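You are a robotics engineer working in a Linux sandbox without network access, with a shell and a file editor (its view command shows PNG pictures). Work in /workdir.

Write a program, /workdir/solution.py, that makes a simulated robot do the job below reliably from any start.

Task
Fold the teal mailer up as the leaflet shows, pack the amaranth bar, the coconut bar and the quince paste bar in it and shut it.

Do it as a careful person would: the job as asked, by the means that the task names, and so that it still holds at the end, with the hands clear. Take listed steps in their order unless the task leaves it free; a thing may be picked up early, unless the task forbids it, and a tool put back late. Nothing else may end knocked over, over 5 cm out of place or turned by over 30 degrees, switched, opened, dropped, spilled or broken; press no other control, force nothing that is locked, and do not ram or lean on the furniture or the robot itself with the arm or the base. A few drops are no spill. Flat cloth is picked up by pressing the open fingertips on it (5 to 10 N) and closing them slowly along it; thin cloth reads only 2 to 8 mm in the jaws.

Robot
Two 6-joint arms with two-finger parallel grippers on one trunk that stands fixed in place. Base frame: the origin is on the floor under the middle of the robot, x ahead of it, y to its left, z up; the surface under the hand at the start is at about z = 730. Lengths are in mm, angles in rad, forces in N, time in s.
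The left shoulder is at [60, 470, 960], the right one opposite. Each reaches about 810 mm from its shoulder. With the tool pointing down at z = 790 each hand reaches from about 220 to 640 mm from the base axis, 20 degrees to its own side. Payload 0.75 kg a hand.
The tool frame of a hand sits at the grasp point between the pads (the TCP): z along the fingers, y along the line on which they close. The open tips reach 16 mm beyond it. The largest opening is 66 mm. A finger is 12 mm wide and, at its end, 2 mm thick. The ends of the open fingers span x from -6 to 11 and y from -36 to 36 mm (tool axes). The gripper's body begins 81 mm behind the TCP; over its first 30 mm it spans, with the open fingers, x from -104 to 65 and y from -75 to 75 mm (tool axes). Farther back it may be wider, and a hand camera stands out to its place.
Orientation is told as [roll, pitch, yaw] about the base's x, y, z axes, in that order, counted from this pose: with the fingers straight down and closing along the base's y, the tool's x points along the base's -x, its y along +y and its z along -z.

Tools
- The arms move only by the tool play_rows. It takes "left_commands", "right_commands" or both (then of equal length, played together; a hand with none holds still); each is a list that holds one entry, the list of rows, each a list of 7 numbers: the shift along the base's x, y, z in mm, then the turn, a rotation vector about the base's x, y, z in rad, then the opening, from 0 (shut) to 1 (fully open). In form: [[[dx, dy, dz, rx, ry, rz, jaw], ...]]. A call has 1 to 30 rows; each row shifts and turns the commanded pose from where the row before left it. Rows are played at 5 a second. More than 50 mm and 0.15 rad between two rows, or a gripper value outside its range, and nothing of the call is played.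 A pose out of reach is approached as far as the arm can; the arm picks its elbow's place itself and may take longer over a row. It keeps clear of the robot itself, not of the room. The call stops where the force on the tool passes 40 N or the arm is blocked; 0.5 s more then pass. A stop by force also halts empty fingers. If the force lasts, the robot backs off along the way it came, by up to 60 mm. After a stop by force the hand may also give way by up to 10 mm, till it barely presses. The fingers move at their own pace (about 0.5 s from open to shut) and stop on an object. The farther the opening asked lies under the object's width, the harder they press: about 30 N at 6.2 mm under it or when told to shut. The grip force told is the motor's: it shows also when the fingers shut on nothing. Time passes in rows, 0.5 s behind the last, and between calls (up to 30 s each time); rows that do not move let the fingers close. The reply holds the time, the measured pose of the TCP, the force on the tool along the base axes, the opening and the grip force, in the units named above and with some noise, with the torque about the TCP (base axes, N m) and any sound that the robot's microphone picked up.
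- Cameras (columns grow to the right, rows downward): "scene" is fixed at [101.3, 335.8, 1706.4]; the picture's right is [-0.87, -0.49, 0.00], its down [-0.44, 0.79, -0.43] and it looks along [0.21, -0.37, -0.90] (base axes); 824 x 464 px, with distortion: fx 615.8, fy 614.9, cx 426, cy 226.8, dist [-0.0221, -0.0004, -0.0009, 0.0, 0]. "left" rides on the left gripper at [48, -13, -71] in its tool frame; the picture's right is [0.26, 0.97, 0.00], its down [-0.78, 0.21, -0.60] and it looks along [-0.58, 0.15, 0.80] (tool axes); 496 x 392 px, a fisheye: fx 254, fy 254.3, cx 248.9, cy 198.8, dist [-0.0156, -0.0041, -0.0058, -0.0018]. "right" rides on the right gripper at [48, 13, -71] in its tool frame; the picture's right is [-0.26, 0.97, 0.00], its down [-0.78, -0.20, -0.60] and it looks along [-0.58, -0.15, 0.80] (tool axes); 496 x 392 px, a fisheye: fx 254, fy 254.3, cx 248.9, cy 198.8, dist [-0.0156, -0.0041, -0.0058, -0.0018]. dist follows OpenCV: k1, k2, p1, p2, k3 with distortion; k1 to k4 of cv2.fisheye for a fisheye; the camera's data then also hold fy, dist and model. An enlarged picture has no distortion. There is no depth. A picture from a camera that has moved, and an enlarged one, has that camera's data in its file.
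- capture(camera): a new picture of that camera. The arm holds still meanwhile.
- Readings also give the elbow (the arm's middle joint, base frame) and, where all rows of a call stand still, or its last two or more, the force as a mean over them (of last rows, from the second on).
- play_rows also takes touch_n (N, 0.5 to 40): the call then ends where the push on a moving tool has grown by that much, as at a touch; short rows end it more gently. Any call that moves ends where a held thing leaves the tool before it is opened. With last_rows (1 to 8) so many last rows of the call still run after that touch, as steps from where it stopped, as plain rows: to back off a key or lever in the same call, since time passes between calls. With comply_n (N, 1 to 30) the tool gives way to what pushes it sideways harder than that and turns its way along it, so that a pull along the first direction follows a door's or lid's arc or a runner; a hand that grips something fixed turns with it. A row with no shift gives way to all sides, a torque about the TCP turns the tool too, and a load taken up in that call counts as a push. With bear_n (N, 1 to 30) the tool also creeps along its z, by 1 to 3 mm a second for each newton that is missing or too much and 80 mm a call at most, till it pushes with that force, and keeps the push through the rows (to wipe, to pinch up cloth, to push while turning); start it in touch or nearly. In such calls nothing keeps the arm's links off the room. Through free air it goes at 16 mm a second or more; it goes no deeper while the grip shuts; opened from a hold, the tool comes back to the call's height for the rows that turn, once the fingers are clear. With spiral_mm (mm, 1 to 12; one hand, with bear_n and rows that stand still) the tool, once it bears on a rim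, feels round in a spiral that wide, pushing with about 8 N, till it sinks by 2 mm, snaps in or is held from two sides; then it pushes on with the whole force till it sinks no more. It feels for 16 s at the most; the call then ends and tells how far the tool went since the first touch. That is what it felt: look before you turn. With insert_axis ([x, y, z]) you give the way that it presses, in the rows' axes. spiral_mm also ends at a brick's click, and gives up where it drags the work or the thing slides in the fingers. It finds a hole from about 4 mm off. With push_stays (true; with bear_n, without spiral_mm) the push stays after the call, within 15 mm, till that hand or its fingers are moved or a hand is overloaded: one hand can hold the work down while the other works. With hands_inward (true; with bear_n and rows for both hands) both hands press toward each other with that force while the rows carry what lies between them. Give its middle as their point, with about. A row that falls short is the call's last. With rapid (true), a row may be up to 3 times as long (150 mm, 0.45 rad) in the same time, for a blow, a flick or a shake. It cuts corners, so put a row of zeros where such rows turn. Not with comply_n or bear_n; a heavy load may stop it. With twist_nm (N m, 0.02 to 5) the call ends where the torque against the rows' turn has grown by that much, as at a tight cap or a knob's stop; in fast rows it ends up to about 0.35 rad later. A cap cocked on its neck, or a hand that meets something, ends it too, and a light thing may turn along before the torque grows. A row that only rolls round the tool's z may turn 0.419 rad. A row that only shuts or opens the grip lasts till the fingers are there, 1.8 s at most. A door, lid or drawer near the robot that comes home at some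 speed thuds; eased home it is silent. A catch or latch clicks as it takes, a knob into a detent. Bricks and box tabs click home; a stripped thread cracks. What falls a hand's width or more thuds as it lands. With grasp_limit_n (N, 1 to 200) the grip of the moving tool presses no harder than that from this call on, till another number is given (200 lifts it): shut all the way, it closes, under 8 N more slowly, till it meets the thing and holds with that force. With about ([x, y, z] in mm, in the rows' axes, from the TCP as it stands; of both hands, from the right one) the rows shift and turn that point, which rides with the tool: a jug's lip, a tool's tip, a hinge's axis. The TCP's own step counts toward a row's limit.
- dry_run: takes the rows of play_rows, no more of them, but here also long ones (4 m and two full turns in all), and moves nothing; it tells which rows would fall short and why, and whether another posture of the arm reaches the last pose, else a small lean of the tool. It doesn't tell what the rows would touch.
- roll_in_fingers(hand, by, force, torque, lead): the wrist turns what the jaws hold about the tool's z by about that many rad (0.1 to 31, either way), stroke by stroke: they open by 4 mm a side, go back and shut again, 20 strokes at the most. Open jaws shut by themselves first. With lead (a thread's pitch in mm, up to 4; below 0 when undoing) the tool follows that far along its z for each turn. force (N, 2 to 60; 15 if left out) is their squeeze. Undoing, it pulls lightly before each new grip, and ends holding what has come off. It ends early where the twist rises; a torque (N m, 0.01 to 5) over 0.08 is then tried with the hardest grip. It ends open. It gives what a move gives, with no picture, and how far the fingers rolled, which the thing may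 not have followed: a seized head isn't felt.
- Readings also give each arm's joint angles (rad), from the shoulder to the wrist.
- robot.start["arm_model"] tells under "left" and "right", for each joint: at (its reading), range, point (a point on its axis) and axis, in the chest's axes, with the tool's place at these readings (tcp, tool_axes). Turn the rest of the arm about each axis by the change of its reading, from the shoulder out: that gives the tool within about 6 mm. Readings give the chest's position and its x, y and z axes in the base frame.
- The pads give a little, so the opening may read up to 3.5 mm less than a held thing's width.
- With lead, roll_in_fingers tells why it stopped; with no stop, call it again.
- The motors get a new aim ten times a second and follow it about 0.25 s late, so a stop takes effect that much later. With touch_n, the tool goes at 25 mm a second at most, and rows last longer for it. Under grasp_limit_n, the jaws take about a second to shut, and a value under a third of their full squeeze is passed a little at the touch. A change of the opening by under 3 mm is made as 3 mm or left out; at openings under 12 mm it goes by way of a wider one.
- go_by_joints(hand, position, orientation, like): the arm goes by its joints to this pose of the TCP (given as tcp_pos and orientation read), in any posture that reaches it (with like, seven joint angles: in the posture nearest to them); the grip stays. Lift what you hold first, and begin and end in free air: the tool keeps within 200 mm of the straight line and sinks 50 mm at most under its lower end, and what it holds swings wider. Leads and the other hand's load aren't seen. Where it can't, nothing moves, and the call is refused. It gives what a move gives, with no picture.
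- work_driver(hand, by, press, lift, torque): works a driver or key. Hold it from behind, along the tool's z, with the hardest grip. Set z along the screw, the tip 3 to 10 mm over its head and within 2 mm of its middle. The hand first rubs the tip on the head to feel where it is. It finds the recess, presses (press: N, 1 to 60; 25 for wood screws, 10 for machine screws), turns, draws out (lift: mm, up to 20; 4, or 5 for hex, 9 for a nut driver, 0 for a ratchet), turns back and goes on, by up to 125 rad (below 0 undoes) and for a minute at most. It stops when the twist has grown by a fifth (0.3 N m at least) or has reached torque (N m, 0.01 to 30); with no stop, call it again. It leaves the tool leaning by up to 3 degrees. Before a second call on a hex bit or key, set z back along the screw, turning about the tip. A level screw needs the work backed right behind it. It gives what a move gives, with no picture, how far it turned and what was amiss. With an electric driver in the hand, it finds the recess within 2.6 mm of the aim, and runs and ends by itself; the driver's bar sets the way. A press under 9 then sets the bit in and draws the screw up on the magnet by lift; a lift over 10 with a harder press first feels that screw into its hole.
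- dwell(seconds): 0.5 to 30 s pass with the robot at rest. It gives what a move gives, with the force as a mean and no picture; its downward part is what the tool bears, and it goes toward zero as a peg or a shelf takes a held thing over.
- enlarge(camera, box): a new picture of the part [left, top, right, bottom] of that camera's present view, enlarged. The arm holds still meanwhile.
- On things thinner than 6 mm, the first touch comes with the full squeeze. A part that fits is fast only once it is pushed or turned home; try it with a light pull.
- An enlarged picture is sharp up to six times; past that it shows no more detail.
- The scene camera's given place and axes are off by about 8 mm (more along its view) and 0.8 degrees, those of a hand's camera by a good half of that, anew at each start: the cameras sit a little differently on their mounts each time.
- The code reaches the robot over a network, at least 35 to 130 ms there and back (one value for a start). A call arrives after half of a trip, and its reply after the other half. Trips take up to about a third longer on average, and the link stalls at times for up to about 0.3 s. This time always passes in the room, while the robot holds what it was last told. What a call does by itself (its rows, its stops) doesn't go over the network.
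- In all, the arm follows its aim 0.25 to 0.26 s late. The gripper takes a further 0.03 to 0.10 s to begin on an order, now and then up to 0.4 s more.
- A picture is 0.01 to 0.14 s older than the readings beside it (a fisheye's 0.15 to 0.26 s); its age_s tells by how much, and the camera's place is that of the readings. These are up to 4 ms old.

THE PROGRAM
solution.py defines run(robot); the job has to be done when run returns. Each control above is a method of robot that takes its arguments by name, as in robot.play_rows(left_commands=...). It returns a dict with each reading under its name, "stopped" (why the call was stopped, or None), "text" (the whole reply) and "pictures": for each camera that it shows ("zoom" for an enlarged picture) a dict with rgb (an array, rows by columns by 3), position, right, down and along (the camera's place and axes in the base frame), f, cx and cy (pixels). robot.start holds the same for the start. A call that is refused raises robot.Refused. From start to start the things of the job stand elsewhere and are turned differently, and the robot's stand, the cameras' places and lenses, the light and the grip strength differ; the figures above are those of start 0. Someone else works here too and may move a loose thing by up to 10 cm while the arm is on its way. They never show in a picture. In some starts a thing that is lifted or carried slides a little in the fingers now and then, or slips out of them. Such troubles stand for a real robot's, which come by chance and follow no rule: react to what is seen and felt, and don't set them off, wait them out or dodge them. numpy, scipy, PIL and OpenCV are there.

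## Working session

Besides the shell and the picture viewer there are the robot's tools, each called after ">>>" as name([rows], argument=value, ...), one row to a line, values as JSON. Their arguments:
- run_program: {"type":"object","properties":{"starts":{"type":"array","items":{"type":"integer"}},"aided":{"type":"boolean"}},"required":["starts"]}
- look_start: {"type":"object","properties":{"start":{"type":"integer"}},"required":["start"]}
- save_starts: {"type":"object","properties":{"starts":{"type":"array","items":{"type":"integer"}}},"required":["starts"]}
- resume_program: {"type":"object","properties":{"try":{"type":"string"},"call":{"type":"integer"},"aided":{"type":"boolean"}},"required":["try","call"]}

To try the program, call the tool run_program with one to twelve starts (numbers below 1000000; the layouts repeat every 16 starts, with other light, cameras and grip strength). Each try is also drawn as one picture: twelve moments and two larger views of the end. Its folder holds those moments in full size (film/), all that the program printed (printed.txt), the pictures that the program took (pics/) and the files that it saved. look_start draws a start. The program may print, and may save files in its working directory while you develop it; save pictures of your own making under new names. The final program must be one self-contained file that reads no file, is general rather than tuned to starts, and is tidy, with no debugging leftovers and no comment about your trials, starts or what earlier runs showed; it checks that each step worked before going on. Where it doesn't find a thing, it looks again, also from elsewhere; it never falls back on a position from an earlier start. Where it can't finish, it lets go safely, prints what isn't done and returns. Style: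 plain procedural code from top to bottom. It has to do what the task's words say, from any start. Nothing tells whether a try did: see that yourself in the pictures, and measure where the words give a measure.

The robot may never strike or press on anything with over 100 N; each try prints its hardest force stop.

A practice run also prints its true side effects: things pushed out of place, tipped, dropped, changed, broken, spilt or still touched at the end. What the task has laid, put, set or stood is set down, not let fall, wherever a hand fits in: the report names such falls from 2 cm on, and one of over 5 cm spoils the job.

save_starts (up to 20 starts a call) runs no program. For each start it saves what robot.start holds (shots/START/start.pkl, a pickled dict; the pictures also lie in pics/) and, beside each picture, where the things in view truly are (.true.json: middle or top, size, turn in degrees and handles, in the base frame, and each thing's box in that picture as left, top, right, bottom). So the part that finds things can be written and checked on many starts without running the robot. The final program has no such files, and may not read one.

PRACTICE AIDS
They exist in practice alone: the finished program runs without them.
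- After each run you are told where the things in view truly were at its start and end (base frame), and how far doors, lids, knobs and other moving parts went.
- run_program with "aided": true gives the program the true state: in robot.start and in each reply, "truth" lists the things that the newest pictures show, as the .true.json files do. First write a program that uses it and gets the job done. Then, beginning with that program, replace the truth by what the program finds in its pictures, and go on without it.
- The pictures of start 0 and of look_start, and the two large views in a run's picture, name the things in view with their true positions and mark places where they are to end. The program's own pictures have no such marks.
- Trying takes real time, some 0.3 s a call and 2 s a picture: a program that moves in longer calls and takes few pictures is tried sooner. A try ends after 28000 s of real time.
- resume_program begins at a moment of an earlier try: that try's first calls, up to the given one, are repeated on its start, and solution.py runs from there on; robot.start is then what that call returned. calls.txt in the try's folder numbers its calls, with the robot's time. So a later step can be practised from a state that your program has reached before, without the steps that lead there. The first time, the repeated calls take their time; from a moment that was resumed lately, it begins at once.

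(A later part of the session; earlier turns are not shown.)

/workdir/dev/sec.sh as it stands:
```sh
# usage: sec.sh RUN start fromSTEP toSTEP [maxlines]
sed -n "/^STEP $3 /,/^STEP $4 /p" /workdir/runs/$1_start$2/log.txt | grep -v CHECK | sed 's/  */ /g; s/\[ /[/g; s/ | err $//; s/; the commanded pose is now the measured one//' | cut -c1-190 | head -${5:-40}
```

```bash
cd /workdir; for s in 214 174; do echo "## $s"; sh dev/sec.sh 094 $s 22 99 200 | grep -v "lid, lag" | sed 's/ | err.*Linner=1[34]/ |/; s/^\[[0-9]* t=[0-9]*\]//' | cut -c1-130 | head -44; done
```

```text
## 214
STEP 22 shut the lid
 look l 111 0.96 [2 3 2] (376,-33,-89,t0)
 over (376,-33,-89,t0) tip [-77 4 71] miss [0 0 0] F [-3 -3 1] w 45.9
 touched (376,-34,-89,t0) tip [-81 6 63] miss [-4 2 -1] F [0 1 18] w 45.9
 holding Ltop=82 (376,-34,-89,t0) tip [-81 5 63] miss [-4 1 -2] F [-3 0 7] w 45.9
 look r 109 0.97 [1 -1 0] (376,-34,-90,t0)
 tipped back=91 lid=-20 (305,-30,-113,t0) tip [39 -19 82] miss [-1 -1 -2] F [0 1 1] w 0.0
 holding Ltop=82 (305,-30,-113,t0) tip [-77 1 63] miss [-1 -2 -2] F [-1 0 1] w 45.9
 look r 12 0.06 [-7 1 2] (304,-30,-114,t0) lid=-28 | err lid=49
 look r 18 0.12 [-25 1 11] (304,-30,-114,t0) | err lid=40
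 look r 11 0.08 [-21 -7 6] (304,-30,-114,t0) | err lid=48
 look r 13 0.07 [-4 3 0] (304,-30,-114,t0) | err lid=39
 look r 15 0.09 [-2 5 0] (304,-30,-114,t0) | err lid=40
 look r 8 0.05 [1 -8 0] (304,-30,-114,t0) | err lid=43
 AMISS shut the lid | the right camera does not see the mailer as it should lie | at ['shut_lid', 'tip_lid', 'measure']
 found again lid=-24 Lwing=95 Rwing=99 est (309,-34,-114) (304,-30,-114,t0) 
 look l 39 0.89 [2 2 0] (304,-30,-114,t0)
 look r 44 0.92 [-3 1 0] (369,-41,-90,t0)
 look l 89 0.94 [0 0 2] (372,-41,-90,t0) lid=-30
 over (372,-41,-90,t0) tip [-77 4 72] miss [0 0 0] F [-4 -3 2] w 46.5
 touched (372,-41,-90,t0) tip [-79 5 65] miss [-2 1 0] F [1 3 20] w 46.2
 holding Ltop=82 (372,-41,-90,t0) tip [-79 5 65] miss [-2 1 0] F [-3 1 7] w 46.2
 look r 122 0.97 [2 -1 0] (372,-42,-90,t0)
 tipped lid=-17 (300,-40,-112,t0) tip [40 -18 84] miss [0 0 0] F [-1 1 2] w 0.0
 holding Ltop=82 (300,-40,-112,t0) tip [-75 1 65] miss [1 -3 0] F [0 -1 2] w 46.5
 look r 18 0.08 [-5 2 1] (300,-40,-113,t0) lid=-24 | err lid=46
 look r 17 0.12 [-37 5 9] (300,-40,-113,t0) | err lid=14
 look r 21 0.15 [-28 -3 3] (300,-40,-113,t0) | err Rwing=5 lid=40 tuck=5
 look r 17 0.1 [-2 4 -1] (300,-40,-113,t0) | err lid=37
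 look r 16 0.1 [-2 5 -1] (300,-40,-113,t0) | err lid=36
 look r 6 0.04 [0 -8 1] (300,-40,-113,t0) | err lid=45
 AMISS shut the lid | the right camera does not see the mailer as it should lie | at ['shut_lid', 'tip_lid', 'measure']
 found again lid=-20 Lwing=95 Rwing=99 est (304,-44,-113) (300,-40,-113,t0) 
 look l 37 0.88 [1 2 0] (300,-40,-113,t0)
 look r 39 0.8 [-3 -1 0] (370,-41,-90,t0)
 look l 91 0.93 [0 3 2] (372,-41,-90,t0)
 over (372,-41,-90,t0) tip [-77 4 71] miss [0 0 0] F [-4 -3 2] w 46.5
 touched Linner=89 Ltop=90 (372,-41,-90,t0) tip [-77 3 65] miss [0 -1 1] F [2 2 20] w 46.5
 holding Linner=85 Ltop=94 (372,-41,-90,t0) tip [-77 3 65] miss [0 -1 0] F [2 3 20] w 46.5
 look r 113 0.97 [3 -2 0] (372,-41,-90,t0) | Ltop=-14
 tipped lid=71 (372,-41,-90,t0) tip [40 -16 85] miss [0 2 2] F [-1 3 3] w 0.0
 holding Ltop=95 (372,-41,-90,t0) tip [-74 0 65] miss [0 -3 0] F [3 2 22] w 46.5
 look r 165 0.79 [1 2 4] (372,-41,-90,t0) lid=32 | Ltop=-14
 look r 67 0.59 [0 3 2] (372,-41,-90,t0) | Ltop=-14
## 174
STEP 22 shut the lid
 look l 117 0.95 [2 0 0] (374,-28,-89,t0)
 over (374,-28,-89,t0) tip [-76 3 71] miss [0 0 0] F [3 4 -4] w 45.1
 touched (374,-29,-89,t0) tip [-79 8 65] miss [-2 4 0] F [1 2 20] w 45.1
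 holding Louter=90 Ltop=80 (373,-32,-89,t0) tip [-76 6 65] miss [2 2 1] F [-4 -1 8] w 44.9
 look r 111 0.97 [-3 3 0] (373,-32,-89,t0)
 tipped back=91 lid=-28 (297,-24,-117,t0) tip [41 -18 83] miss [1 1 -1] F [0 2 2] w 0.0
 holding Ltop=80 (297,-24,-117,t0) tip [-74 4 66] miss [5 0 1] F [-1 0 2] w 45.1
 look r 26 0.14 [-6 7 0] (297,-24,-117,t0) lid=-37 | err lid=39
 look r 20 0.16 [-61 -22 -32] (297,-24,-117,t0) | err lid=63
 look r 9 0.07 [-53 -5 -16] (297,-24,-117,t0) | err lid=58 tuck=-13
 look r 15 0.09 [2 1 0] (297,-24,-117,t0) | err lid=43
 look r 14 0.08 [2 4 0] (297,-24,-117,t0) | err lid=42
 look r 12 0.07 [1 -3 -1] (297,-24,-117,t0) | err lid=46
 AMISS shut the lid | the right camera does not see the mailer as it should lie | at ['shut_lid', 'tip_lid', 'measure']
 found again lid=-33 Lwing=93 Rwing=97 est (304,-28,-118) (297,-24,-117,t0) 
 look l 47 0.85 [-2 1 0] (297,-24,-117,t0)
 look r 56 0.93 [-2 -2 0] (369,-37,-88,t0)
 look l 113 0.93 [0 -2 0] (372,-36,-89,t0) lid=-39
 over (372,-36,-89,t0) tip [-78 5 71] miss [0 0 0] F [-3 -3 2] w 46.3
 touched Ltop=83 Linner=96 LBear=91 (372,-36,-89,t0) tip [-78 4 65] miss [-1 0 1] F [1 2 22] w 46.3
 holding Ltop=88 Linner=92 (372,-36,-89,t0) tip [-77 5 66] miss [0 1 1] F [-4 -2 16] w 46.3
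 look r 116 0.93 [5 2 0] (372,-34,-89,t0) Ltop=95 Linner=84 LBear=90 |
 tipped lid=18 Lwing=110 (336,-16,-116,t0) tip [42 -13 85] miss [2 5 1] F [1 4 3] w 0.0
 holding Ltop=95 (336,-16,-116,t0) tip [-66 -1 63] miss [5 -6 -2] F [0 -3 15] w 46.1
 look r 13 0.09 [3 2 -1] (335,-16,-117,t0) lid=2 Lwing=102 | lid=11 Lwing=-10 tuck=-9
 look r 16 0.14 [9 34 15] (335,-16,-117,t0) | lid=35 Lwing=-11
 look r 44 0.23 [2 27 2] (335,-16,-117,t0) | lid=7 tuck=-11
 look r 22 0.11 [4 5 0] (335,-16,-117,t0) | lid=40 Lwing=-11 tuck=6
 look r 20 0.1 [3 9 0] (335,-16,-117,t0) | lid=43 Lwing=-11 tuck=6
 look r 7 0.05 [2 -4 0] (335,-16,-117,t0) | lid=17 Lwing=-10
 AMISS shut the lid | the right camera does not see the mailer as it should lie | at ['shut_lid', 'tip_lid', 'measure']
 found again lid=31 Lwing=94 Rwing=95 est (352,-23,-117) (336,-13,-116,t0) lid=-0 Lwing=93
 look l 45 0.69 [-1 11 -1] (336,-13,-116,t0) | lid=24
 look l 37 0.67 [-2 11 -1] (336,-13,-116,t0) | lid=26
 look l 53 0.77 [-1 12 -1] (336,-13,-116,t0) | lid=20 Lwing=5
 look r 48 0.67 [-1 -1 1] (369,-36,-89,t0) | lid=18 Lwing=6
 look r 46 0.57 [-1 -1 12] (369,-36,-89,t0) | lid=17 Lwing=6
 look r 43 0.62 [-1 -1 0] (369,-36,-89,t0) | Rwing=6 lid=20 Lwing=6
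 look r 47 0.63 [-1 -1 1] (369,-36,-89,t0) | lid=19 Lwing=6
 look r 48 0.65 [-1 -1 1] (369,-36,-89,t0) | lid=19 Lwing=6
 look r 46 0.61 [-1 -1 0] (369,-36,-89,t0) | lid=19 Lwing=6
 look l 84 0.83 [-2 0 1] (370,-38,-89,t0) |
 over Lwing=96 (370,-38,-89,t0) tip [-76 4 71] miss [0 0 0] F [-3 -5 2] w 46.3
```

```bash
cd /workdir; ls; ls runs | tail -5; wc -l src/*; diff -r /tmp/src_088 src | head -300
```

```text
__pycache__
dev
geo.py
pics
runs
shots
show.py
solution.py
src
start0
094_start231
094_start233
094_start235
094_start236
094_start237
   169 src/a_geom.py
   263 src/b_arm.py
   248 src/c_see.py
   283 src/d_track.py
   105 src/e_drag.py
   204 src/f_fold.py
   292 src/g_sides.py
   143 src/h_lid.py
   128 src/i_bars.py
   341 src/j_pack.py
    74 src/k_main.py
  2250 total
diff -r /tmp/src_088/a_geom.py src/a_geom.py
63a64
> WALL_TOP = 80.                                  # the x of the middle of a rolled side wall's top
diff -r /tmp/src_088/d_track.py src/d_track.py
223c223
<     world.bar_points = np.zeros((0, 3))
---
>     world.bar_points, world.wall_spot = np.zeros((0, 3)), WALL_TOP
diff -r /tmp/src_088/g_sides.py src/g_sides.py
232c232
<             press_wall(hand, 40, 18)
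---
>             press_wall(hand, WALL_TOP, 40, 18)
269,270c269,270
< def press_wall(hand, lean, force, choices=()):
<     """Press the open fingers, leant outward, on the top of this hand's side wall: edge-on, so as not to catch in it.
---
> def press_wall(hand, spot, lean, force, choices=()):
>     """Press the open fingers on the top of this hand's side wall, leant outward and edge-on, so as not to catch in it.
272,273c272,273
<     If they sink below its top, they have slid down its outside and are set farther in."""
<     turn = tool(hand, lean, 0, 180)
---
>     If they give way outward, the push leans inward; if they slide down the outside, they are set farther in."""
>     turn, outward = tool(hand, lean, 0, 180), box.turn @ own(hand, 1, 0)
275c275
<     for x in (80, 78, 76):
---
>     for x in (spot, spot - 2, spot - 4):
279a280
>         shot(hand, 'over')  #D
281c282,284
<             return
---
>             shot(hand, 'touched')  #D
>             given = (tip_pose(hand)[0] - tip) @ outward
>             return move(hand, push=-force * UP - np.clip(1.6 * given, 0, 3.5) * outward)
diff -r /tmp/src_088/h_lid.py src/h_lid.py
69a70
>     shot(LEFT, 'holding', ['left top'])  #D
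107c108
<     press_wall(LEFT, 55, 14, [{'lid': lid} for lid in range(-50, 91, 5)])
---
>     press_wall(LEFT, world.wall_spot, 55, 14, [{'lid': lid} for lid in range(-50, 91, 5)])
116a118
>         world.wall_spot -= 1.5
125a128
>             world.wall_spot += 2                # the left wing catches on fingers that stand too far in
diff -r /tmp/src_088/j_pack.py src/j_pack.py
49c49,52
< PLATFORM_POINTS = np.array([(x, y, 833) for x in (130, 168) for y in range(-300, 401, 25)], float)
---
> PLATFORM_EDGE = (182, 836)                      # its x and z
> # Balls round the hand that must keep clear of the platform: their middle in the tool frame and their radius.
> HAND_BALLS = np.array([(x, side * y, z, radius) for side in (-1, 1) for x, y, z, radius in
>                        ((1, 26, -5, 28), (3, 33, -42, 39), (-4, 40, -86, 47), (41, 0, -82, 31))], float)
51c54
< GRIPS = sorted(product(range(0, 41, 8), range(-10, 11, 5), (0, 12, -12, 24, -24)),
---
> GRIPS = sorted(product(range(-16, 41, 8), range(-15, 11, 5), (0, 12, -12, 24, -24)),
78a82,91
> def is_handy(tip, turn):
>     """Whether the left hand gets to this pose with a well bent wrist and clear of the robot's platform."""
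>     if not in_easy_reach(LEFT, tip, turn, .15):
>         return False
>     joints = joints_for(LEFT, tip, turn)
>     place, turn = forward(LEFT, joints)
>     gaps = np.maximum((place + HAND_BALLS[:, :3] @ turn.T)[:, ::2] - PLATFORM_EDGE, 0)
>     return abs(joints[3]) < 1.9 and (np.linalg.norm(gaps, axis=1) > HAND_BALLS[:, 3]).all()
> 
> 
81,82c94,95
<     return (in_easy_reach(LEFT, tip, turn) and in_easy_reach(LEFT, tip - 90 * turn[:, 2], turn)
<             and is_clear(HAND_BODY + OPEN_FINGERS, tip, turn, np.vstack([obstacles, PLATFORM_POINTS])))
---
>     return (all(is_handy(tip - back * turn[:, 2], turn) for back in (0, 90, 45))
>             and is_clear(HAND_BODY + OPEN_FINGERS, tip, turn, obstacles))
106a120,126
> def can_carry(pose, turn, goal, turned):
>     """Whether the wrist stays bent all the way from one bar's place to another."""
>     ways = np.linspace([*pose[:2], table_height() + 35, 0, 0, 0],
>                        [*goal[:2], table_height() + 35, *turn_of(turned @ turn.T)], 9)
>     return all(in_easy_reach(LEFT, way[:3], turn_by(way[3:]) @ turn, .15) for way in ways)
> 
> 
117c137
<             if can_take(goal, turned, obstacles, level):
---
>             if can_take(goal, turned, obstacles, level) and can_carry(pose, turn, goal, turned):
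diff -r /tmp/src_088/k_main.py src/k_main.py
35c35
<     if world.carried and holds_bar():
---
>     if world.carried and holds_bar() and np.linalg.norm(tip_pose(LEFT)[0] - world.taken_at[0]) > 15:
```

```bash
cd /workdir; cat src/g_sides.py src/h_lid.py
```

```text
# ---------------------------------------------------------------- holding the mailer by its front wall

def stand_by(hand):
    travel(hand, at(*own(hand, 200, -35, 160)), tool(hand, 30, 0, 135))


def let_go_front():
    if world.holder:
        hand, world.holder = world.holder, None
        move(hand, push=np.zeros(3))
        set_jaw(hand, .4)
        draw_back(hand, 110)
        stand_by(hand)


def grip_front(hand):
    """Take the front wall between the fingers, near this hand's end of it."""
    turn, spot = tool(hand, 37, 0, 180, (2, -90)), own(hand, 31, -97.5)
    travel(hand, at(*own(hand, 120, -70, 150)), turn, .5)
    travel(hand, on_panel('front', spot) - 50 * turn[:, 2], turn)
    look(hand)
    place_tip(hand, on_panel('front', spot), tries=1)
    world.holder = hand
    set_jaw(hand, 0, grasp_limit_n=30)
    if not 1 < world.reply[hand + '_width'] < 5:
        raise Amiss('the fingers have missed the front wall')
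    if 'front' not in box.locked:
        box.centre = box.centre + (on_panel('front', spot) - on_panel('front', spot, {'front': 87})) * [1, 1, 0]
        box.angles['front'] = 87


def hold_front(hand, place):
    """Hold the mailer down by its front wall, and first slide it to this place unless it lies there."""
    if world.holder != hand:
        if SIDE[hand] * off_place(place)[1] < -.2:              # this hand's end has swung toward the robot
            hold_front(OTHER[hand], place)
        let_go_front()
        grip_front(hand)
    if not lies_at(place, 12, 4):
        shift, angle = off_place(place)
        grip, turn = tip_pose(hand, arms[hand].joints)[0] - box.centre, about_z(angle)
        move(hand, push=np.zeros(3))
        move(hand, box.centre + shift + turn @ grip, turn=turn @ arms[hand].turn, step=8)
        box.centre, box.turn = box.centre + shift, turn @ box.turn
    if not arms[hand].push.any():
        move(hand, push=-12 * UP)


# ---------------------------------------------------------------- the ears

def fold_ear(hand, end):
    """Push an ear round with the shut fingers, far enough for it to stay square."""
    name, top = f'{hand} {end} ear', 155
    hold_front(OTHER[hand], EAR_PLACE)
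    turn = tool(hand, 45, -27, -54) if end == 'back' else tool(hand, 43, -10, -50)

    def place(angle, gap=0):
        height = 51.5 + np.interp(angle, [30, 110], [12, 34])
        return touching(name, own(hand, 118, height if end == 'back' else -height), {name: angle}, turn, gap)

    travel(hand, place(0, 8) - 70 * turn[:, 2], turn, 0)
    look(hand)
    place_tip(hand, place(0, 8), tries=1)
    move(hand, *map(place, np.linspace(0, top, 8)), step=9)
    shot(hand, 'bent')  #D
    wait(15)
    move(hand, *[place(angle, 3) for angle in (130, 105, 80)], step=12)
    draw_back(hand, 70)
    box.angles[name] = 90
    if end == 'back':
        measure(hand, 'back', 60, 95, 3)
    if measure(hand, name, 0, 90, 6) < 65:
        raise Amiss(f'the {name} does not stay folded')


def straighten_back(hand):
    """Bring the back wall upright again by a push on the lid."""
    hold_front(OTHER[hand], EAR_PLACE)
    turn = tool(hand, 48, 0, 0, (4, 90))

    def against(angle, gap=0):
        return touching('lid', own(hand, 38, 195), {'back': angle}, turn, gap)

    travel(hand, at(*own(hand, 170, 70, 190)), turn, 0)
    travel(hand, against(60, 6) - 45 * turn[:, 2], turn)
    place_tip(hand, against(60, 6), tries=1)
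    move(hand, *map(against, (70, 80, 91)), step=9)
    move(hand, against(78, 3), step=12)
    draw_back(hand, 60)
    box.angles['back'] = 85
    measure(hand, 'back', 60, 100, 3)
    travel(hand, at(*own(hand, 190, 30, 190)), turn)


# ---------------------------------------------------------------- the side walls

# The stages of drawing an inner wall home: the grip, the pull outward and downward, and how long it lasts.
PINCHES = [(14, 0, 22, 1), (14, 8, 27, 1), (20, 10, 27, 1), (20, 10, 27, 20)]


def rolled(hand, outer, roll):
    return {hand + ' outer': outer, hand + ' top': .35 * roll, hand + ' inner': .65 * roll}


def latched(hand):
    return {hand + ' outer': 90, hand + ' top': 81, hand + ' inner': 98}


def raise_side(hand):
    """Prise the side's free edge off the table, get behind it and crease the side wall."""
    hold_front(OTHER[hand], SIDE_PLACES[hand])
    inner, edge = hand + ' inner', own(hand, 205.6, -27, -HALF_CARD)
    for force in (11, 13, 15, 15, None):
        travel(hand, at(*own(hand, 205, -27, 70)), tool(hand, 10, 0, 90), .6)
        measure(hand, inner, 0, 40)
        if in_box(on_panel(inner, edge))[2] > 7:
            break
        if not force:
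            raise Amiss(f'the {hand} side does not lift off the table')
        prise(hand, [hand + ' top', inner], inner, edge, 56, force)
        box.angles[inner] = 12
    arms[hand].turn = tool(hand, 19, 0, 85, (3, -90))
    move(hand, beside(hand, inner, edge, 15, 14) + 25 * UP, beside(hand, inner, edge, 15, 14), step=14)
    poses = [(0, 12), (11, 23), (22, 32), (34, 32), (45, 32), (60, 32), (75, 34), (90, 35), (90, 43)]
    swing(hand, inner, edge, [rolled(hand, *pose) for pose in poses], 15, 1.5, 12)
    shot(hand, 'up')  #D
    wait(3)
    swing(hand, inner, edge - 3 * UP, [rolled(hand, *pose) for pose in ((88, 35), (70, 33), (45, 30))], 12, 0, 16)
    lift(hand, 40)
    box.angles.update(rolled(hand, 50, 30))
    look(hand, [rolled(hand, outer, roll) for outer in range(0, 71, 5) for roll in (5, 20, 35)])
    if box.angles[hand + ' outer'] < 25:
        raise Amiss(f'the {hand} side has not come up')


def leading(hand, outer, roll, gap=0):
    """The pose in which the inner finger's end lies on the side's inner wall, folded so far."""
    turn = tool(hand, 20, 0, 90, (np.interp(outer, [50, 86], [2, 10]), -90))
    end = touching(hand + ' inner', own(hand, 161, -18), rolled(hand, outer, roll), turn, gap, (SIDE[hand],))
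    return end - SIDE[hand] * turn[:, 1] * 14, turn, 28 / OPENING


def astride_wall(hand, x, z, width, lean):
    """The pose with the inner finger's end at this place and the outer finger outside the side wall."""
    turn = tool(hand, lean, 0, 90, (10, -90))
    return at(*own(hand, x, -18, z)) - SIDE[hand] * turn[:, 1] * width / 2, turn, width / OPENING


def wall_stands(hand):
    """Look at a side from over it: whether its wall stands upright."""
    travel(hand, at(*own(hand, 115, -38, 135)), tool(hand, 20, 0, 90, (10, -90)), 28 / OPENING)
    rolls = (60, 90, 120) if hand in box.rolled_over else (20, 35)
    look(hand, [latched(hand)] + [rolled(hand, outer, roll) for outer in range(36, 61, 8) for roll in rolls])
    return box.angles[hand + ' outer'] > 80


def bear_down(hand, pose, push):
    """Move on astride the side wall, pushing with this force (outward, upward)."""
    play({hand: rows_to(hand, *astride_wall(hand, *pose), push=box.turn @ own(hand, push[0], 0, push[1]), step=4)},
         grasp_limit_n=14)
    shot(hand, 'plunge')  #D
    if tip_pose(hand)[0][2] > astride_wall(hand, *pose)[0][2] + 8:
        raise Amiss(f'the {hand} inner wall does not give')


def lead_over(hand):
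    """Stand an open side up with the inner finger and lead it close round the wall's top, to bend the upper crease."""
    tip, turn, jaw = leading(hand, 35, 25, 12)
    travel(hand, tip + box.turn @ own(hand, 22, 0, 60), turn, jaw)
    place_tip(hand, tip, tries=1)
    play({hand: [row for pose in ((50, 30), (70, 35), (86, 42))
                 for row in rows_to(hand, *leading(hand, *pose), step=9)]})
    shot(hand, 'landed')  #D
    for angle, radius, force in ((40, 15, 9), (68, 17, 8), (96, 22, 7)):
        cos, sin = np.cos(np.radians(angle)), np.sin(np.radians(angle))
        bear_down(hand, (83 - radius * sin, 59 + radius * cos, 34, 20), (-force * cos, -force * sin))
    bear_down(hand, (65, 45, 28, 14), (0, -8))


def prop_up(hand):
    """Stand a side that is already rolled over up with the outer finger."""
    turn, name = tool(hand, 23, 0, 90, (10, -90)), hand + ' outer'

    def under(outer, gap=0):
        point = on_panel(name, own(hand, np.interp(outer, [50, 90], [138, 131]), -18, -2.5), {name: outer})
        return point + box.turn @ own(hand, gap, 0) + SIDE[hand] * turn[:, 1] * 30

    first = min(box.angles[name], 50)
    travel(hand, under(first, 9) - 70 * turn[:, 2], turn, 60 / OPENING)
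    place_tip(hand, under(first, 9), tries=1)
    move(hand, *map(under, np.linspace(first, 92, 5)), step=6)
    shot(hand, 'propped')  #D
    bear_down(hand, (61, 57, 27, 20), (-2, -3))
    bear_down(hand, (65, 45, 23, 14), (-2, -6))


def roll_in(hand):
    """Roll a side's inner wall down over the ears and pinch both walls together till the tab clicks into the floor."""
    clicks = world.clicks
    if hand in box.rolled_over:
        prop_up(hand)
    else:
        lead_over(hand)
        box.rolled_over.add(hand)
    for *pose, force in ((69, 38, 21, 6, 7), (63, 30, 26, 3, 4), (56, 13, 30, 0, 2)):
        bear_down(hand, pose, (0, -force))
    play({hand: rows_to(hand, at(*own(hand, 77, -22, 16)), jaw=.2, push=np.zeros(3), step=2) + rows_to(hand) * 2},
         grasp_limit_n=30)
    shot(hand, 'snapped')  #D
    move(hand, at(*own(hand, 80, -20, 18)), step=3)
    for grip, outward, down, seconds in PINCHES:
        if world.clicks == clicks:
            set_jaw(hand, 0, grasp_limit_n=grip)
            move(hand, push=box.turn @ own(hand, outward, 0, -down))
            wait(seconds)
            shot(hand, 'pinch', [hand + ' top'])  #D
    move(hand, push=np.zeros(3))
    set_jaw(hand, .4)
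    box.angles.update(latched(hand) if world.clicks > clicks else rolled(hand, 50, 110))
    anchor(hand)
    move(hand, at(*own(hand, 80, -32, 75)), at(*own(hand, 110, -40, 120)), step=14)


def roll_side(hand):
    """Roll a side in; if its wall stands but no click was heard, press it home from above."""
    hold_front(OTHER[hand], SIDE_PLACES[hand])
    clicks = world.clicks
    for tries_left in (2, 1, 0):
        if wall_stands(hand) and world.clicks == clicks:
            press_wall(hand, WALL_TOP, 40, 18)
            shot(hand, 'pressed', [hand + ' top'])  #D
            leave_wall(hand)
            wall_stands(hand)
        if box.angles[hand + ' outer'] > 80:
            break
        if not tries_left:
            raise Amiss(f'the {hand} wall has sprung open')
        roll_in(hand)
    box.angles.update({**latched(hand), hand + ' front ear': 90, hand + ' back ear': 90, 'front': 88, 'back': 88})
    box.locked.update(name for name in box.angles if name.startswith(hand))
    if OTHER[hand] + ' outer' in box.locked:
        box.angles.update(front=89, back=89.5)
        box.locked.update(('front', 'back'))
    stand_by(hand)


def lean_lid():
    """Push the lid back a little by the tuck flap's edge: its wing overhangs the way of the side wall."""
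    hold_front(RIGHT, SIDE_PLACES[LEFT])
    turn = tool(LEFT, 25, 0, 30)

    def against(lid, gap=0):
        return on_panel('tuck', (-38, 265 + gap, 0), {'lid': lid}) + 14 * turn[:, 2]

    travel(LEFT, at(-150, -35, 160), turn, 0)
    first = measure(LEFT, 'lid', -20, 20, 2)
    if first > -1:
        place_tip(LEFT, against(first, 14), tries=1)
        move(LEFT, *map(against, np.linspace(first, -25, 4)), step=9)
        shot(LEFT, 'bent')  #D
        move(LEFT, against(0, 10), at(-150, -35, 160), step=14)
        box.angles['lid'] = -4
        if measure(LEFT, 'lid', -20, 20, 2) > 3:
            raise Amiss('the lid does not stay back')


def press_wall(hand, spot, lean, force, choices=()):
    """Press the open fingers on the top of this hand's side wall, leant outward and edge-on, so as not to catch in it.

    If they give way outward, the push leans inward; if they slide down the outside, they are set farther in."""
    turn, outward = tool(hand, lean, 0, 180), box.turn @ own(hand, 1, 0)
    travel(hand, at(*own(hand, 175, -20, 130)), turn, .7)
    for x in (spot, spot - 2, spot - 4):
        travel(hand, at(*own(hand, 120, 4, 105)), turn)
        look(hand, choices)
        tip = at(*own(hand, x, 4, 60.5)) - toe(turn, 0)
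        place_tip(hand, tip + 7 * UP)
        shot(hand, 'over')  #D
        if touch_down(hand, tip, force) > tip[2] - 4:
            shot(hand, 'touched')  #D
            given = (tip_pose(hand)[0] - tip) @ outward
            return move(hand, push=-force * UP - np.clip(1.6 * given, 0, 3.5) * outward)
        shot(hand, 'SLID OFF')  #D
        leave_wall(hand)
    raise Amiss(f'the {hand} wall does not bear the fingers')


def leave_wall(hand):
    move(hand, push=np.zeros(3))
    move(hand, at(*own(hand, 92, 4, 80)), at(*own(hand, 150, -10, 125)), step=12)


# ---------------------------------------------------------------- the lid

def fold_wing(hand):
    """Push a wing round with the shut fingers, which turn along with it."""
    hold_front(OTHER[hand], LID_PLACE)
    name = hand + ' wing'

    def pose(angle, give=0, gap=0):
        toward = np.interp(angle, [20, 130], [30, -16])
        turn = tool(hand, 64, toward, 88 + toward)
        return touching(name, own(hand, 110, 148), {name: angle, 'lid': box.angles['lid'] + give}, turn, gap), turn

    for _ in range(3):
        tip, turn = pose(0, 0, 10)
        travel(hand, at(*own(hand, 220, 40, 150)), turn, 0)
        travel(hand, tip - 40 * turn[:, 2], turn)
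        measure(hand, 'lid', -18, 18, 3)
        place_tip(hand, *pose(0, 0, 10), tries=1)
        stops = ((0, 0), (20, 8), (45, 10), (70, 7), (90, 3), (115, -2), (140, -6), (158, -8))
        play({hand: [row for stop in stops for row in rows_to(hand, *pose(*stop), step=9)]})
        shot(hand, 'bent')  #D
        wait(15)
        move(hand, *[pose(angle, -4, 3)[0] for angle in (135, 110, 85)], step=12)
        draw_back(hand, 70)
        box.angles[name] = 95
        if measure(hand, name, 0, 100, 5) > 85:
            return stand_by(hand)
    raise Amiss(f'the {name} does not stay folded')


def open_lid():
    """Bend the lid back by a wing's edge, so that a hand fits into the box."""
    hold_front(RIGHT, LID_PLACE)
    turn = tool(LEFT, 64, 0, 88)

    def against(lid, gap=0):
        return on_panel('left wing', own(LEFT, 131 + gap, 168), {'lid': lid}) + 20 * turn[:, 2]

    travel(LEFT, against(box.angles['lid'], 12) - 90 * turn[:, 2], turn, 0)
    first = measure(LEFT, 'lid', -50, 20, 3)
    place_tip(LEFT, against(first, 12), tries=1)
    move(LEFT, *map(against, np.linspace(first, -88, 9)), step=9)
    shot(LEFT, 'bent')  #D
    wait(5)
    move(LEFT, *[against(lid, 5) for lid in np.linspace(-88, -30, 4)], step=12)
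    draw_back(LEFT, 90)
    box.angles['lid'] = -45
    if measure(LEFT, 'lid', -70, 20, 3) > -36:
        raise Amiss('the lid does not stay open')
    stand_by(LEFT)
    hold_front(RIGHT, PACK_PLACE)
    let_go_front()
    stand_aside(RIGHT)


def tip_lid():
    """Push the wide open lid forward till it stays leaning over the box."""
    turn, first = tool(RIGHT, 64, 15, -75), box.angles['lid'] - 10

    def against(lid, gap=0):
        return touching('lid', (40, 185, 0), {'lid': lid}, turn, gap)

    travel(RIGHT, against(first, 8) - 110 * turn[:, 2], turn, 0)
    look(RIGHT)
    place_tip(RIGHT, against(first, 8), tries=1)
    move(RIGHT, *map(against, np.linspace(first, 74, 9)), step=10)
    shot(RIGHT, 'tipped')  #D
    shot(LEFT, 'holding', ['left top'])  #D
    move(RIGHT, *[against(lid, 4) for lid in (52, 30)], step=12)
    draw_back(RIGHT, 80)
    box.angles['lid'] = 29
    if measure(RIGHT, 'lid', -10, 45, 3) < 14:
        raise Amiss('the lid does not stay forward')


def astride_lid(lid, tuck, wider=0):
    """The pose with one finger's end on the lid and the other's on the tuck flap."""
    angles = {'lid': lid, 'tuck': tuck}
    back, front = (on_panel(name, (10, y, -HALF_CARD), angles) for name, y in (('lid', 176), ('tuck', 235)))
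    span = (back - front) @ box.turn
    width, slope = np.linalg.norm(span) + wider, np.degrees(np.arctan2(span[2], span[1]))
    turn = tool(RIGHT, np.interp(lid, [30, 70], [28, 6]), 0, 0, (slope, -90))
    return back + turn[:, 1] * width / 2, turn, min(width / OPENING, 1)


def on_lid(lid):
    """The pose with one finger's end on the lid and the other well outside the front wall."""
    turn = tool(RIGHT, 6, 0, 0, (9, -90))
    return on_panel('lid', (10, 176, -HALF_CARD), {'lid': lid}) + turn[:, 1] * 29, turn, 58 / OPENING


def closing_poses():
    """From just over the lid as it stands: bend the tuck flap in, lead it behind the front wall, press the lid down."""
    lid, tuck = box.angles['lid'], box.angles['tuck']
    if lid > 64:
        return [on_lid(angle) for angle in (lid - 6, 82, 90)]
    stops = [*np.linspace((lid, tuck), (46, 119), 4)[1:], (55, 119), (63, 119), (70, 116)]
    return [astride_lid(lid, tuck, 8), *[astride_lid(*stop) for stop in stops], *map(on_lid, (75, 83, 90))]


def shut_lid():
    """Lead the lid down between the open fingers and keep it down till its crease has eased."""
    if not lies_at(PACK_PLACE, 16, 6):
        hold_front(RIGHT, PACK_PLACE)
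        let_go_front()
    press_wall(LEFT, world.wall_spot, 55, 14, [{'lid': lid} for lid in range(-50, 91, 5)])
    shot(LEFT, 'holding', ['left top'])  #D
    if box.angles['lid'] < 14:
        tip_lid()
    tip, turn, jaw = closing_poses()[0]
    travel(RIGHT, at(130, 10, 200), turn, jaw)
    travel(RIGHT, tip - 15 * turn[:, 2] + 38 * UP, turn)
    if measure(RIGHT, 'lid', 0, 90, 3) < 10:
        raise Amiss('the lid does not lean over the box')
    if in_box(tip_pose(LEFT)[0])[2] < 59:
        world.wall_spot -= 1.5
        raise Amiss('the left fingers have slipped off the wall')
    (first, *poses), ahead = closing_poses(), np.zeros(3)
    place_tip(RIGHT, *first, tries=1)
    box.angles.update(lid=42, tuck=76)          # as they spring back, should the lid not go down
    for tip, turn, jaw in poses:
        move(RIGHT, tip + ahead, turn=turn, jaw=jaw, step=5)
        lag = tip - tip_pose(RIGHT)[0]
        shot(RIGHT, f'lid, lag {np.round(lag @ box.turn)}', ['lid', 'tuck'])  #D
        if lag[2] < -7:
            world.wall_spot += 2                # the left wing catches on fingers that stand too far in
            raise Amiss('something is in the way of the lid')
        ahead = np.clip(ahead + .6 * lag, -5, 5)
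    move(RIGHT, push=-8 * UP)
    shot(RIGHT, 'down')  #D
    shot(LEFT, 'holding', ['left top'])  #D
    leave_wall(LEFT)
    shot(LEFT, 'left', ['left top'])  #D
    wait(30)
    move(RIGHT, push=np.zeros(3))
    lift(RIGHT, 28, 6)
    draw_back(RIGHT, 70)
    look(RIGHT, [{'lid': lid, 'tuck': 90 if lid > 64 else 76} for lid in range(30, 94, 3)])
    if box.angles['lid'] < 84:
        raise Amiss('the lid does not stay shut')
    stand_aside()
```

```bash
cd /workdir; cat src/b_arm.py; cat src/k_main.py
```

```text
# ---------------------------------------------------------------- the arms

DOWN = np.diag([-1., 1., -1.])                  # the tool's axes at orientation zero
TIP = np.array([3.5, 0, 17.3])                  # between the fingers' ends, in the tool frame
OPENING = 66.
LINKS = np.array([(0, 0, 0), (60, 0, 300), (0, 0, 0), (0, 0, 300), (0, 0, 0), (0, 0, 200.)])
STIFFNESS = np.array([240, 265, 227, 60, 80, 20.])              # N m per rad
FRICTION = np.array([3.5, 17.3, 7.8, 4.6, 4.9, 5.8]) * 1e-3     # how far a moving joint trails for it
SHOULDER_STOP, ELBOW_STRAIGHT = 1.215, .3
# Blocks that enclose parts of a hand with a margin: their opposite corners in the tool frame.
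HAND_BODY = [((-36, -92, -200), (36, 92, -62)), ((-128, -45, -200), (78, 45, -60))]
OPEN_FINGERS = [((-32, -62, -90), (32, 62, 0))]
# How far an arm's readings may be off: its six joints, the shoulder's place and the fingertips' place.
ERROR_SPREAD = np.array([.02, .02, .02, .04, .04, .04, 4, 4, 3, 1.5, 1.5, 1.5])


def shoulder(hand):
    return np.array([60., 470 * SIDE[hand], 960])


def forward(hand, joints):
    place, turn = shoulder(hand), np.eye(3)
    for number, (angle, link) in enumerate(zip(joints, LINKS)):
        turn = turn @ (about_y(angle) if number in (1, 2, 4) else about_z(-SIDE[hand] * angle))
        place = place + turn @ link
    return place, turn


def inverse(hand, place, turn, near=None):
    """The joint angles for a pose of the TCP, or None out of reach."""
    side, upper, bend = SIDE[hand], np.hypot(60, 300), np.arctan2(60, 300)
    wrist = place - 200 * turn[:, 2] - shoulder(hand)
    span = np.linalg.norm(wrist)
    if span > upper + 299.5:
        return None
    swing = np.arctan2(wrist[1], wrist[0])
    lift = (np.arctan2(np.hypot(*wrist[:2]), wrist[2]) - bend
            - np.arccos(np.clip((upper ** 2 + span ** 2 - 300 ** 2) / (2 * upper * span), -1, 1)))
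    elbow = np.pi + bend - np.arccos(np.clip((upper ** 2 + 300 ** 2 - span ** 2) / (600 * upper), -1, 1))
    rest = (about_z(swing) @ about_y(lift + elbow)).T @ turn
    postures = [np.array([-side * swing, lift, elbow, -side * np.arctan2(g * rest[1, 2], g * rest[0, 2]),
                          g * np.arccos(np.clip(rest[2, 2], -1, 1)),
                          -side * np.arctan2(g * rest[2, 1], -g * rest[2, 0])]) for g in (1, -1)]
    return postures[0] if near is None else min(postures, key=lambda q: np.abs(q - near)[3:5].sum())


def take_in(reply):
    world.reply = reply
    world.clicks += 'heard: click' in reply['text']


def read_pose(hand):
    reply = world.reply
    return (np.array(reply[hand + '_tcp_pos'], float),
            Rotation.from_euler('xyz', reply[hand + '_orientation']).as_matrix() @ DOWN)


def read_joints(hand):
    told = np.delete(np.array(world.reply[hand + '_joint angles'], float), 2)
    exact = inverse(hand, *read_pose(hand), told)
    return told if exact is None else exact


def tip_at(hand, joints, errors=None):
    """The fingertips' true pose at these readings, given the arm's measured errors."""
    errors = arms[hand].errors if errors is None else errors
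    place, turn = forward(hand, joints + errors[:6])
    return place + errors[6:9] + turn @ (errors[9:] + TIP), turn


def tip_pose(hand, joints=None):
    place, turn = tip_at(hand, read_joints(hand) if joints is None else joints)
    return place + arms[hand].offset, turn


def joints_for(hand, tip, turn, near=None):
    arm = arms[hand]
    joints = inverse(hand, tip - arm.offset - arm.errors[6:9] - turn @ (arm.errors[9:] + TIP), turn, near)
    if joints is None or joints[1] - arm.errors[1] > SHOULDER_STOP or joints[2] - arm.errors[2] < ELBOW_STRAIGHT:
        raise Amiss(f'a place is out of the {hand} arm\'s reach')
    return joints - arm.errors[:6]


def giving(joints, work):
    """How far the soft joints give under the load whose work (N m) at a posture is `work`."""
    return np.array([work(joints + nudge) - work(joints) for nudge in 1e-5 * np.eye(6)]) / 1e-5 / STIFFNESS


def leads(hand, joints):
    """How far the command has to be ahead of each joint, when it rises and when it falls."""
    def weight(q):
        place, turn = forward(hand, q)
        return 3.01 * np.cos(q[1]) - .6 * np.sin(q[1]) + .00525 * place[2] - .606 * turn[2, 2] - .019 * turn[2, 0]

    sag = giving(joints, weight)
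    return sag + np.outer([1, -1], FRICTION + .22 * np.abs(sag)) + arms[hand].extra_leads


def trail(hand):
    """How far the commanded joints are ahead of the read ones."""
    joints = read_joints(hand)
    commanded = inverse(hand, *arms[hand].command, joints)
    return leads(hand, joints).mean(0) if commanded is None else commanded - joints


def anchor(hand):
    """Plan on from where the arm has really got to, without load."""
    arm = arms[hand]
    arm.joints = arm.aim = read_joints(hand)
    arm.travelled, arm.push = np.zeros(6), np.zeros(3)
    rising, falling = leads(hand, arm.joints)
    arm.slack = np.clip((trail(hand) - falling) / (rising - falling), 0, 1)


def rows_between(start, end, jaw):
    """Rows from one commanded pose to another."""
    shift, twist = end[0] - start[0], turn_of(end[1] @ start[1].T)
    count = int(max(np.linalg.norm(shift) / 48, np.linalg.norm(twist) / .145)) + 1
    return [[*map(float, shift / count), *map(float, twist / count), float(jaw)]] * count


def row_to(hand, joints, jaw, push):
    """The rows to one posture: each joint's command is led by its friction, its sag and the push."""
    arm = arms[hand]
    aim = joints + (giving(joints, lambda q: tip_at(hand, q)[0] @ push / 1000) if push.any() else 0)
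    change = aim - arm.aim
    moves = np.abs(change) > .0012
    arm.slack = np.where(moves, change > 0, arm.slack)
    arm.travelled = np.where(moves, change + arm.travelled * (change * arm.travelled > 0), arm.travelled)
    rising, falling = leads(hand, joints)
    start, arm.command = arm.command, forward(hand, aim + falling + arm.slack * (rising - falling))
    arm.aim, arm.joints, arm.jaw, arm.push = np.where(moves, aim, arm.aim), joints, jaw, push
    return rows_between(start, arm.command, jaw)


def rows_to(hand, tip=None, turn=None, jaw=None, push=None, step=10):
    """Rows straight from the planned pose to a new one; what isn't given is kept."""
    arm, rows = arms[hand], []
    (old_tip, old_turn), old_jaw, old_push = tip_pose(hand, arm.joints), arm.jaw, arm.push
    arm.turn = arm.turn if turn is None else turn
    shift = np.zeros(3) if tip is None else tip - old_tip
    twist = turn_of(arm.turn @ old_turn.T)
    opening = 0 if jaw is None else jaw - old_jaw
    load = np.zeros(3) if push is None else push - old_push
    count = int(max(np.linalg.norm(shift) / step, 130 * np.linalg.norm(twist) / step, np.linalg.norm(load) / 4.1)) + 1
    for part in np.arange(1, count + 1) / count:
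        joints = joints_for(hand, old_tip + shift * part, turn_by(twist * part) @ old_turn, arm.joints)
        rows += row_to(hand, joints, np.clip(old_jaw + opening * part, 0, 1), old_push + load * part)
    return rows


def command_outright(hand, joints):
    """Go to these joint angles; after it the commanded pose is known, whatever it was before."""
    arm = arms[hand]
    arm.command = forward(hand, joints)
    take_in(world.robot.go_by_joints(
        hand=hand, position=arm.command[0].tolist(), like=np.insert(joints, 2, 0).tolist(),
        orientation=Rotation.from_matrix(arm.command[1] @ DOWN).as_euler('xyz').tolist()))
    anchor(hand)


def resync(hand):
    """After a stop or another call that has changed the commanded pose by itself."""
    command_outright(hand, read_joints(hand) + leads(hand, read_joints(hand)).mean(0))


def rows_on(hand, left_over):
    """After a stop: rows that lead back to the plan, and on through the rows that are left of it."""
    arm = arms[hand]
    plan, (place, turn) = dict(vars(arm)), arm.command
    for row in left_over[::-1]:
        place, turn = place - row[:3], turn_by(row[3:6]).T @ turn
    resync(hand)
    rows = rows_between(arm.command, (place, turn), left_over[0][6] if left_over else arm.jaw) + left_over
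    vars(arm).update(plan)
    return rows


def play(rows, **options):
    """Play the rows of one hand or both. Card that springs out of loose fingers ends a call, but not the move."""
    length = max(map(len, rows.values()))
    rows = {hand: part + [[0.] * 6 + part[-1][6:]] * (length - len(part)) for hand, part in rows.items()}
    for first in range(0, length, 30):
        take_in(world.robot.play_rows(
            **{hand + '_commands': [part[first:first + 30]] for hand, part in rows.items()}, **options))
        sprung = re.search(r'row (\d+) \((\w+) hand\): the held thing left', world.reply['stopped'] or '')
        if sprung and sprung[2] != world.holder and not world.carried:
            return play({hand: rows_on(hand, rows.get(hand, [])[first + int(sprung[1]):]) for hand in SIDE})
        if world.reply['stopped'] or 'out of reach' in world.reply['text']:
            raise Amiss(f'a move was cut short ({world.reply["stopped"] or "out of reach"})')


def move(hand, *tips, **how):
    play({hand: [row for tip in tips or [None] for row in rows_to(hand, tip, **how)]})


def set_jaw(hand, jaw, **options):
    """Open or shut the fingers where they are."""
    arms[hand].jaw = jaw
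    play({hand: [[0.] * 6 + [float(jaw)]] * 3}, **options)


def learn_leads(hand):
    """After a move through free air: how far each joint has trailed in the direction that it went."""
    arm, behind = arms[hand], trail(hand)
    rising = arm.travelled > 0
    miss = np.clip(behind - np.where(rising, *leads(hand, arm.joints)), -.012, .012) * (np.abs(arm.travelled) > .015)
    arm.extra_leads = arm.extra_leads + miss * np.where([rising, ~rising], .5, .1)
    anchor(hand)


def place_tip(hand, tip, turn=None, jaw=None, tries=2, step=15):
    """Straight through free air, and once more if the tip isn't there."""
    for _ in range(tries):
        anchor(hand)
        move(hand, tip, turn=turn, jaw=jaw, step=step)
        learn_leads(hand)
        if np.linalg.norm(tip_pose(hand)[0] - tip) < 1:
            break


def rows_by_joints(hand, tip, turn, jaw):
    arm = arms[hand]
    anchor(hand)
    start, goal = arm.joints, joints_for(hand, tip, turn)
    count = int(max(np.linalg.norm(tip - tip_pose(hand)[0]) / 40, np.abs(goal - start).max() / .13)) + 1
    arm.turn, jaw = turn, arm.jaw if jaw is None else jaw
    return [row for i in range(count) for row in row_to(hand, start + (goal - start) * (i + 1) / count, jaw, arm.push)]


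def travel(hand, tip, turn, jaw=None):
    """A long way through free air, straight in the joints."""
    travel_both({hand: (tip, turn, jaw)})


def travel_both(goals):
    play({hand: rows_by_joints(hand, *goal) for hand, goal in goals.items()})
    for hand in goals:
        learn_leads(hand)


def touch_down(hand, point, force):
    """Lower the tip onto a level face at this point and press; the height at which it stands."""
    play({hand: rows_to(hand, point, step=6) + rows_to(hand, push=-force * UP)})
    return tip_pose(hand)[0][2]


def lift(hand, height, step=20):
    anchor(hand)
    move(hand, tip_pose(hand)[0] + height * UP, step=step)


def draw_back(hand, length, step=20):
    """Leave along the fingers' own line."""
    anchor(hand)
    tip, turn = tip_pose(hand)
    move(hand, tip - length * turn[:, 2], step=step)


def wait(seconds):
    take_in(world.robot.dwell(seconds=seconds))



# ---------------------------------------------------------------- the job

STEPS = [('find the mailer', survey),
         ('make room on the table', clear_work_zone),
         ('crease the tuck flap', crease_tuck),
         ('lift the lid off the table', lift_back),
         ('raise the front', raise_front),
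         ('raise the back', raise_back),
         ('fold the right back ear', fold_ear, RIGHT, 'back'),
         ('fold the right front ear', fold_ear, RIGHT, 'front'),
         ('fold the left back ear', fold_ear, LEFT, 'back'),
         ('fold the left front ear', fold_ear, LEFT, 'front'),
         ('set the back upright', straighten_back, LEFT),
         ('raise the left side', raise_side, LEFT),
         ('roll the left side over', roll_side, LEFT),
         ('lean the lid clear of the right side', lean_lid),
         ('raise the right side', raise_side, RIGHT),
         ('roll the right side over', roll_side, RIGHT),
         ('fold the right wing', fold_wing, RIGHT),
         ('fold the left wing', fold_wing, LEFT),
         ('open the lid wide', open_lid),
         ('pack the first bar', pack_bar, 0),
         ('pack the second bar', pack_bar, 1),
         ('pack the third bar', pack_bar, 2),
         ('shut the lid', shut_lid)]


def clear_hands():
    """Let go of everything, a bar where it was taken, and bring both hands out of the way."""
    for hand in SIDE:
        resync(hand)
        arms[hand].turn = tip_pose(hand)[1]
    if world.carried and holds_bar() and np.linalg.norm(tip_pose(LEFT)[0] - world.taken_at[0]) > 15:
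        tip, turn = world.taken_at
        move(LEFT, np.array([*tip_pose(LEFT)[0][:2], table_height() + CARRY_HEIGHT]))
        move(LEFT, np.array([*tip[:2], table_height() + CARRY_HEIGHT]), turn=turn, step=16)
        set_down(tip)
    elif world.carried:
        let_go_bar()
    for hand in sorted(SIDE, key=lambda hand: hand == world.holder):
        if 1 < world.reply[hand + '_width'] < 36:
            set_jaw(hand, (world.reply[hand + '_width'] + 22) / OPENING)
        if tip_pose(hand)[0][2] < table_height() + 150:
            draw_back(hand, 100)
        if np.linalg.norm(in_box(tip_pose(hand)[0])[:2]) < 200 and box.angles.get('back', 0) > 45:
            stand_by(hand)
    world.holder = None
    stand_aside()


def attempt(goal, step, *details):
    """Do a step; if something is amiss, clear the hands, find the mailer anew and try again."""
    for again in range(5):
        try:
            if again:
                clear_hands()
                find_again(130, 30, unsure_creases())
            step(*details)
            return True
        except (Amiss, world.robot.Refused) as trouble:
            print(f'{goal}: {trouble}')
            amiss(goal, trouble)  #D
    return False


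def run(robot):
    begin(robot)
    for done, step in enumerate(STEPS):
        if not attempt(*step):
            attempt('let go', clear_hands)
            print('Not done:', '; '.join(goal for goal, *_ in STEPS[done:]))
            return
```

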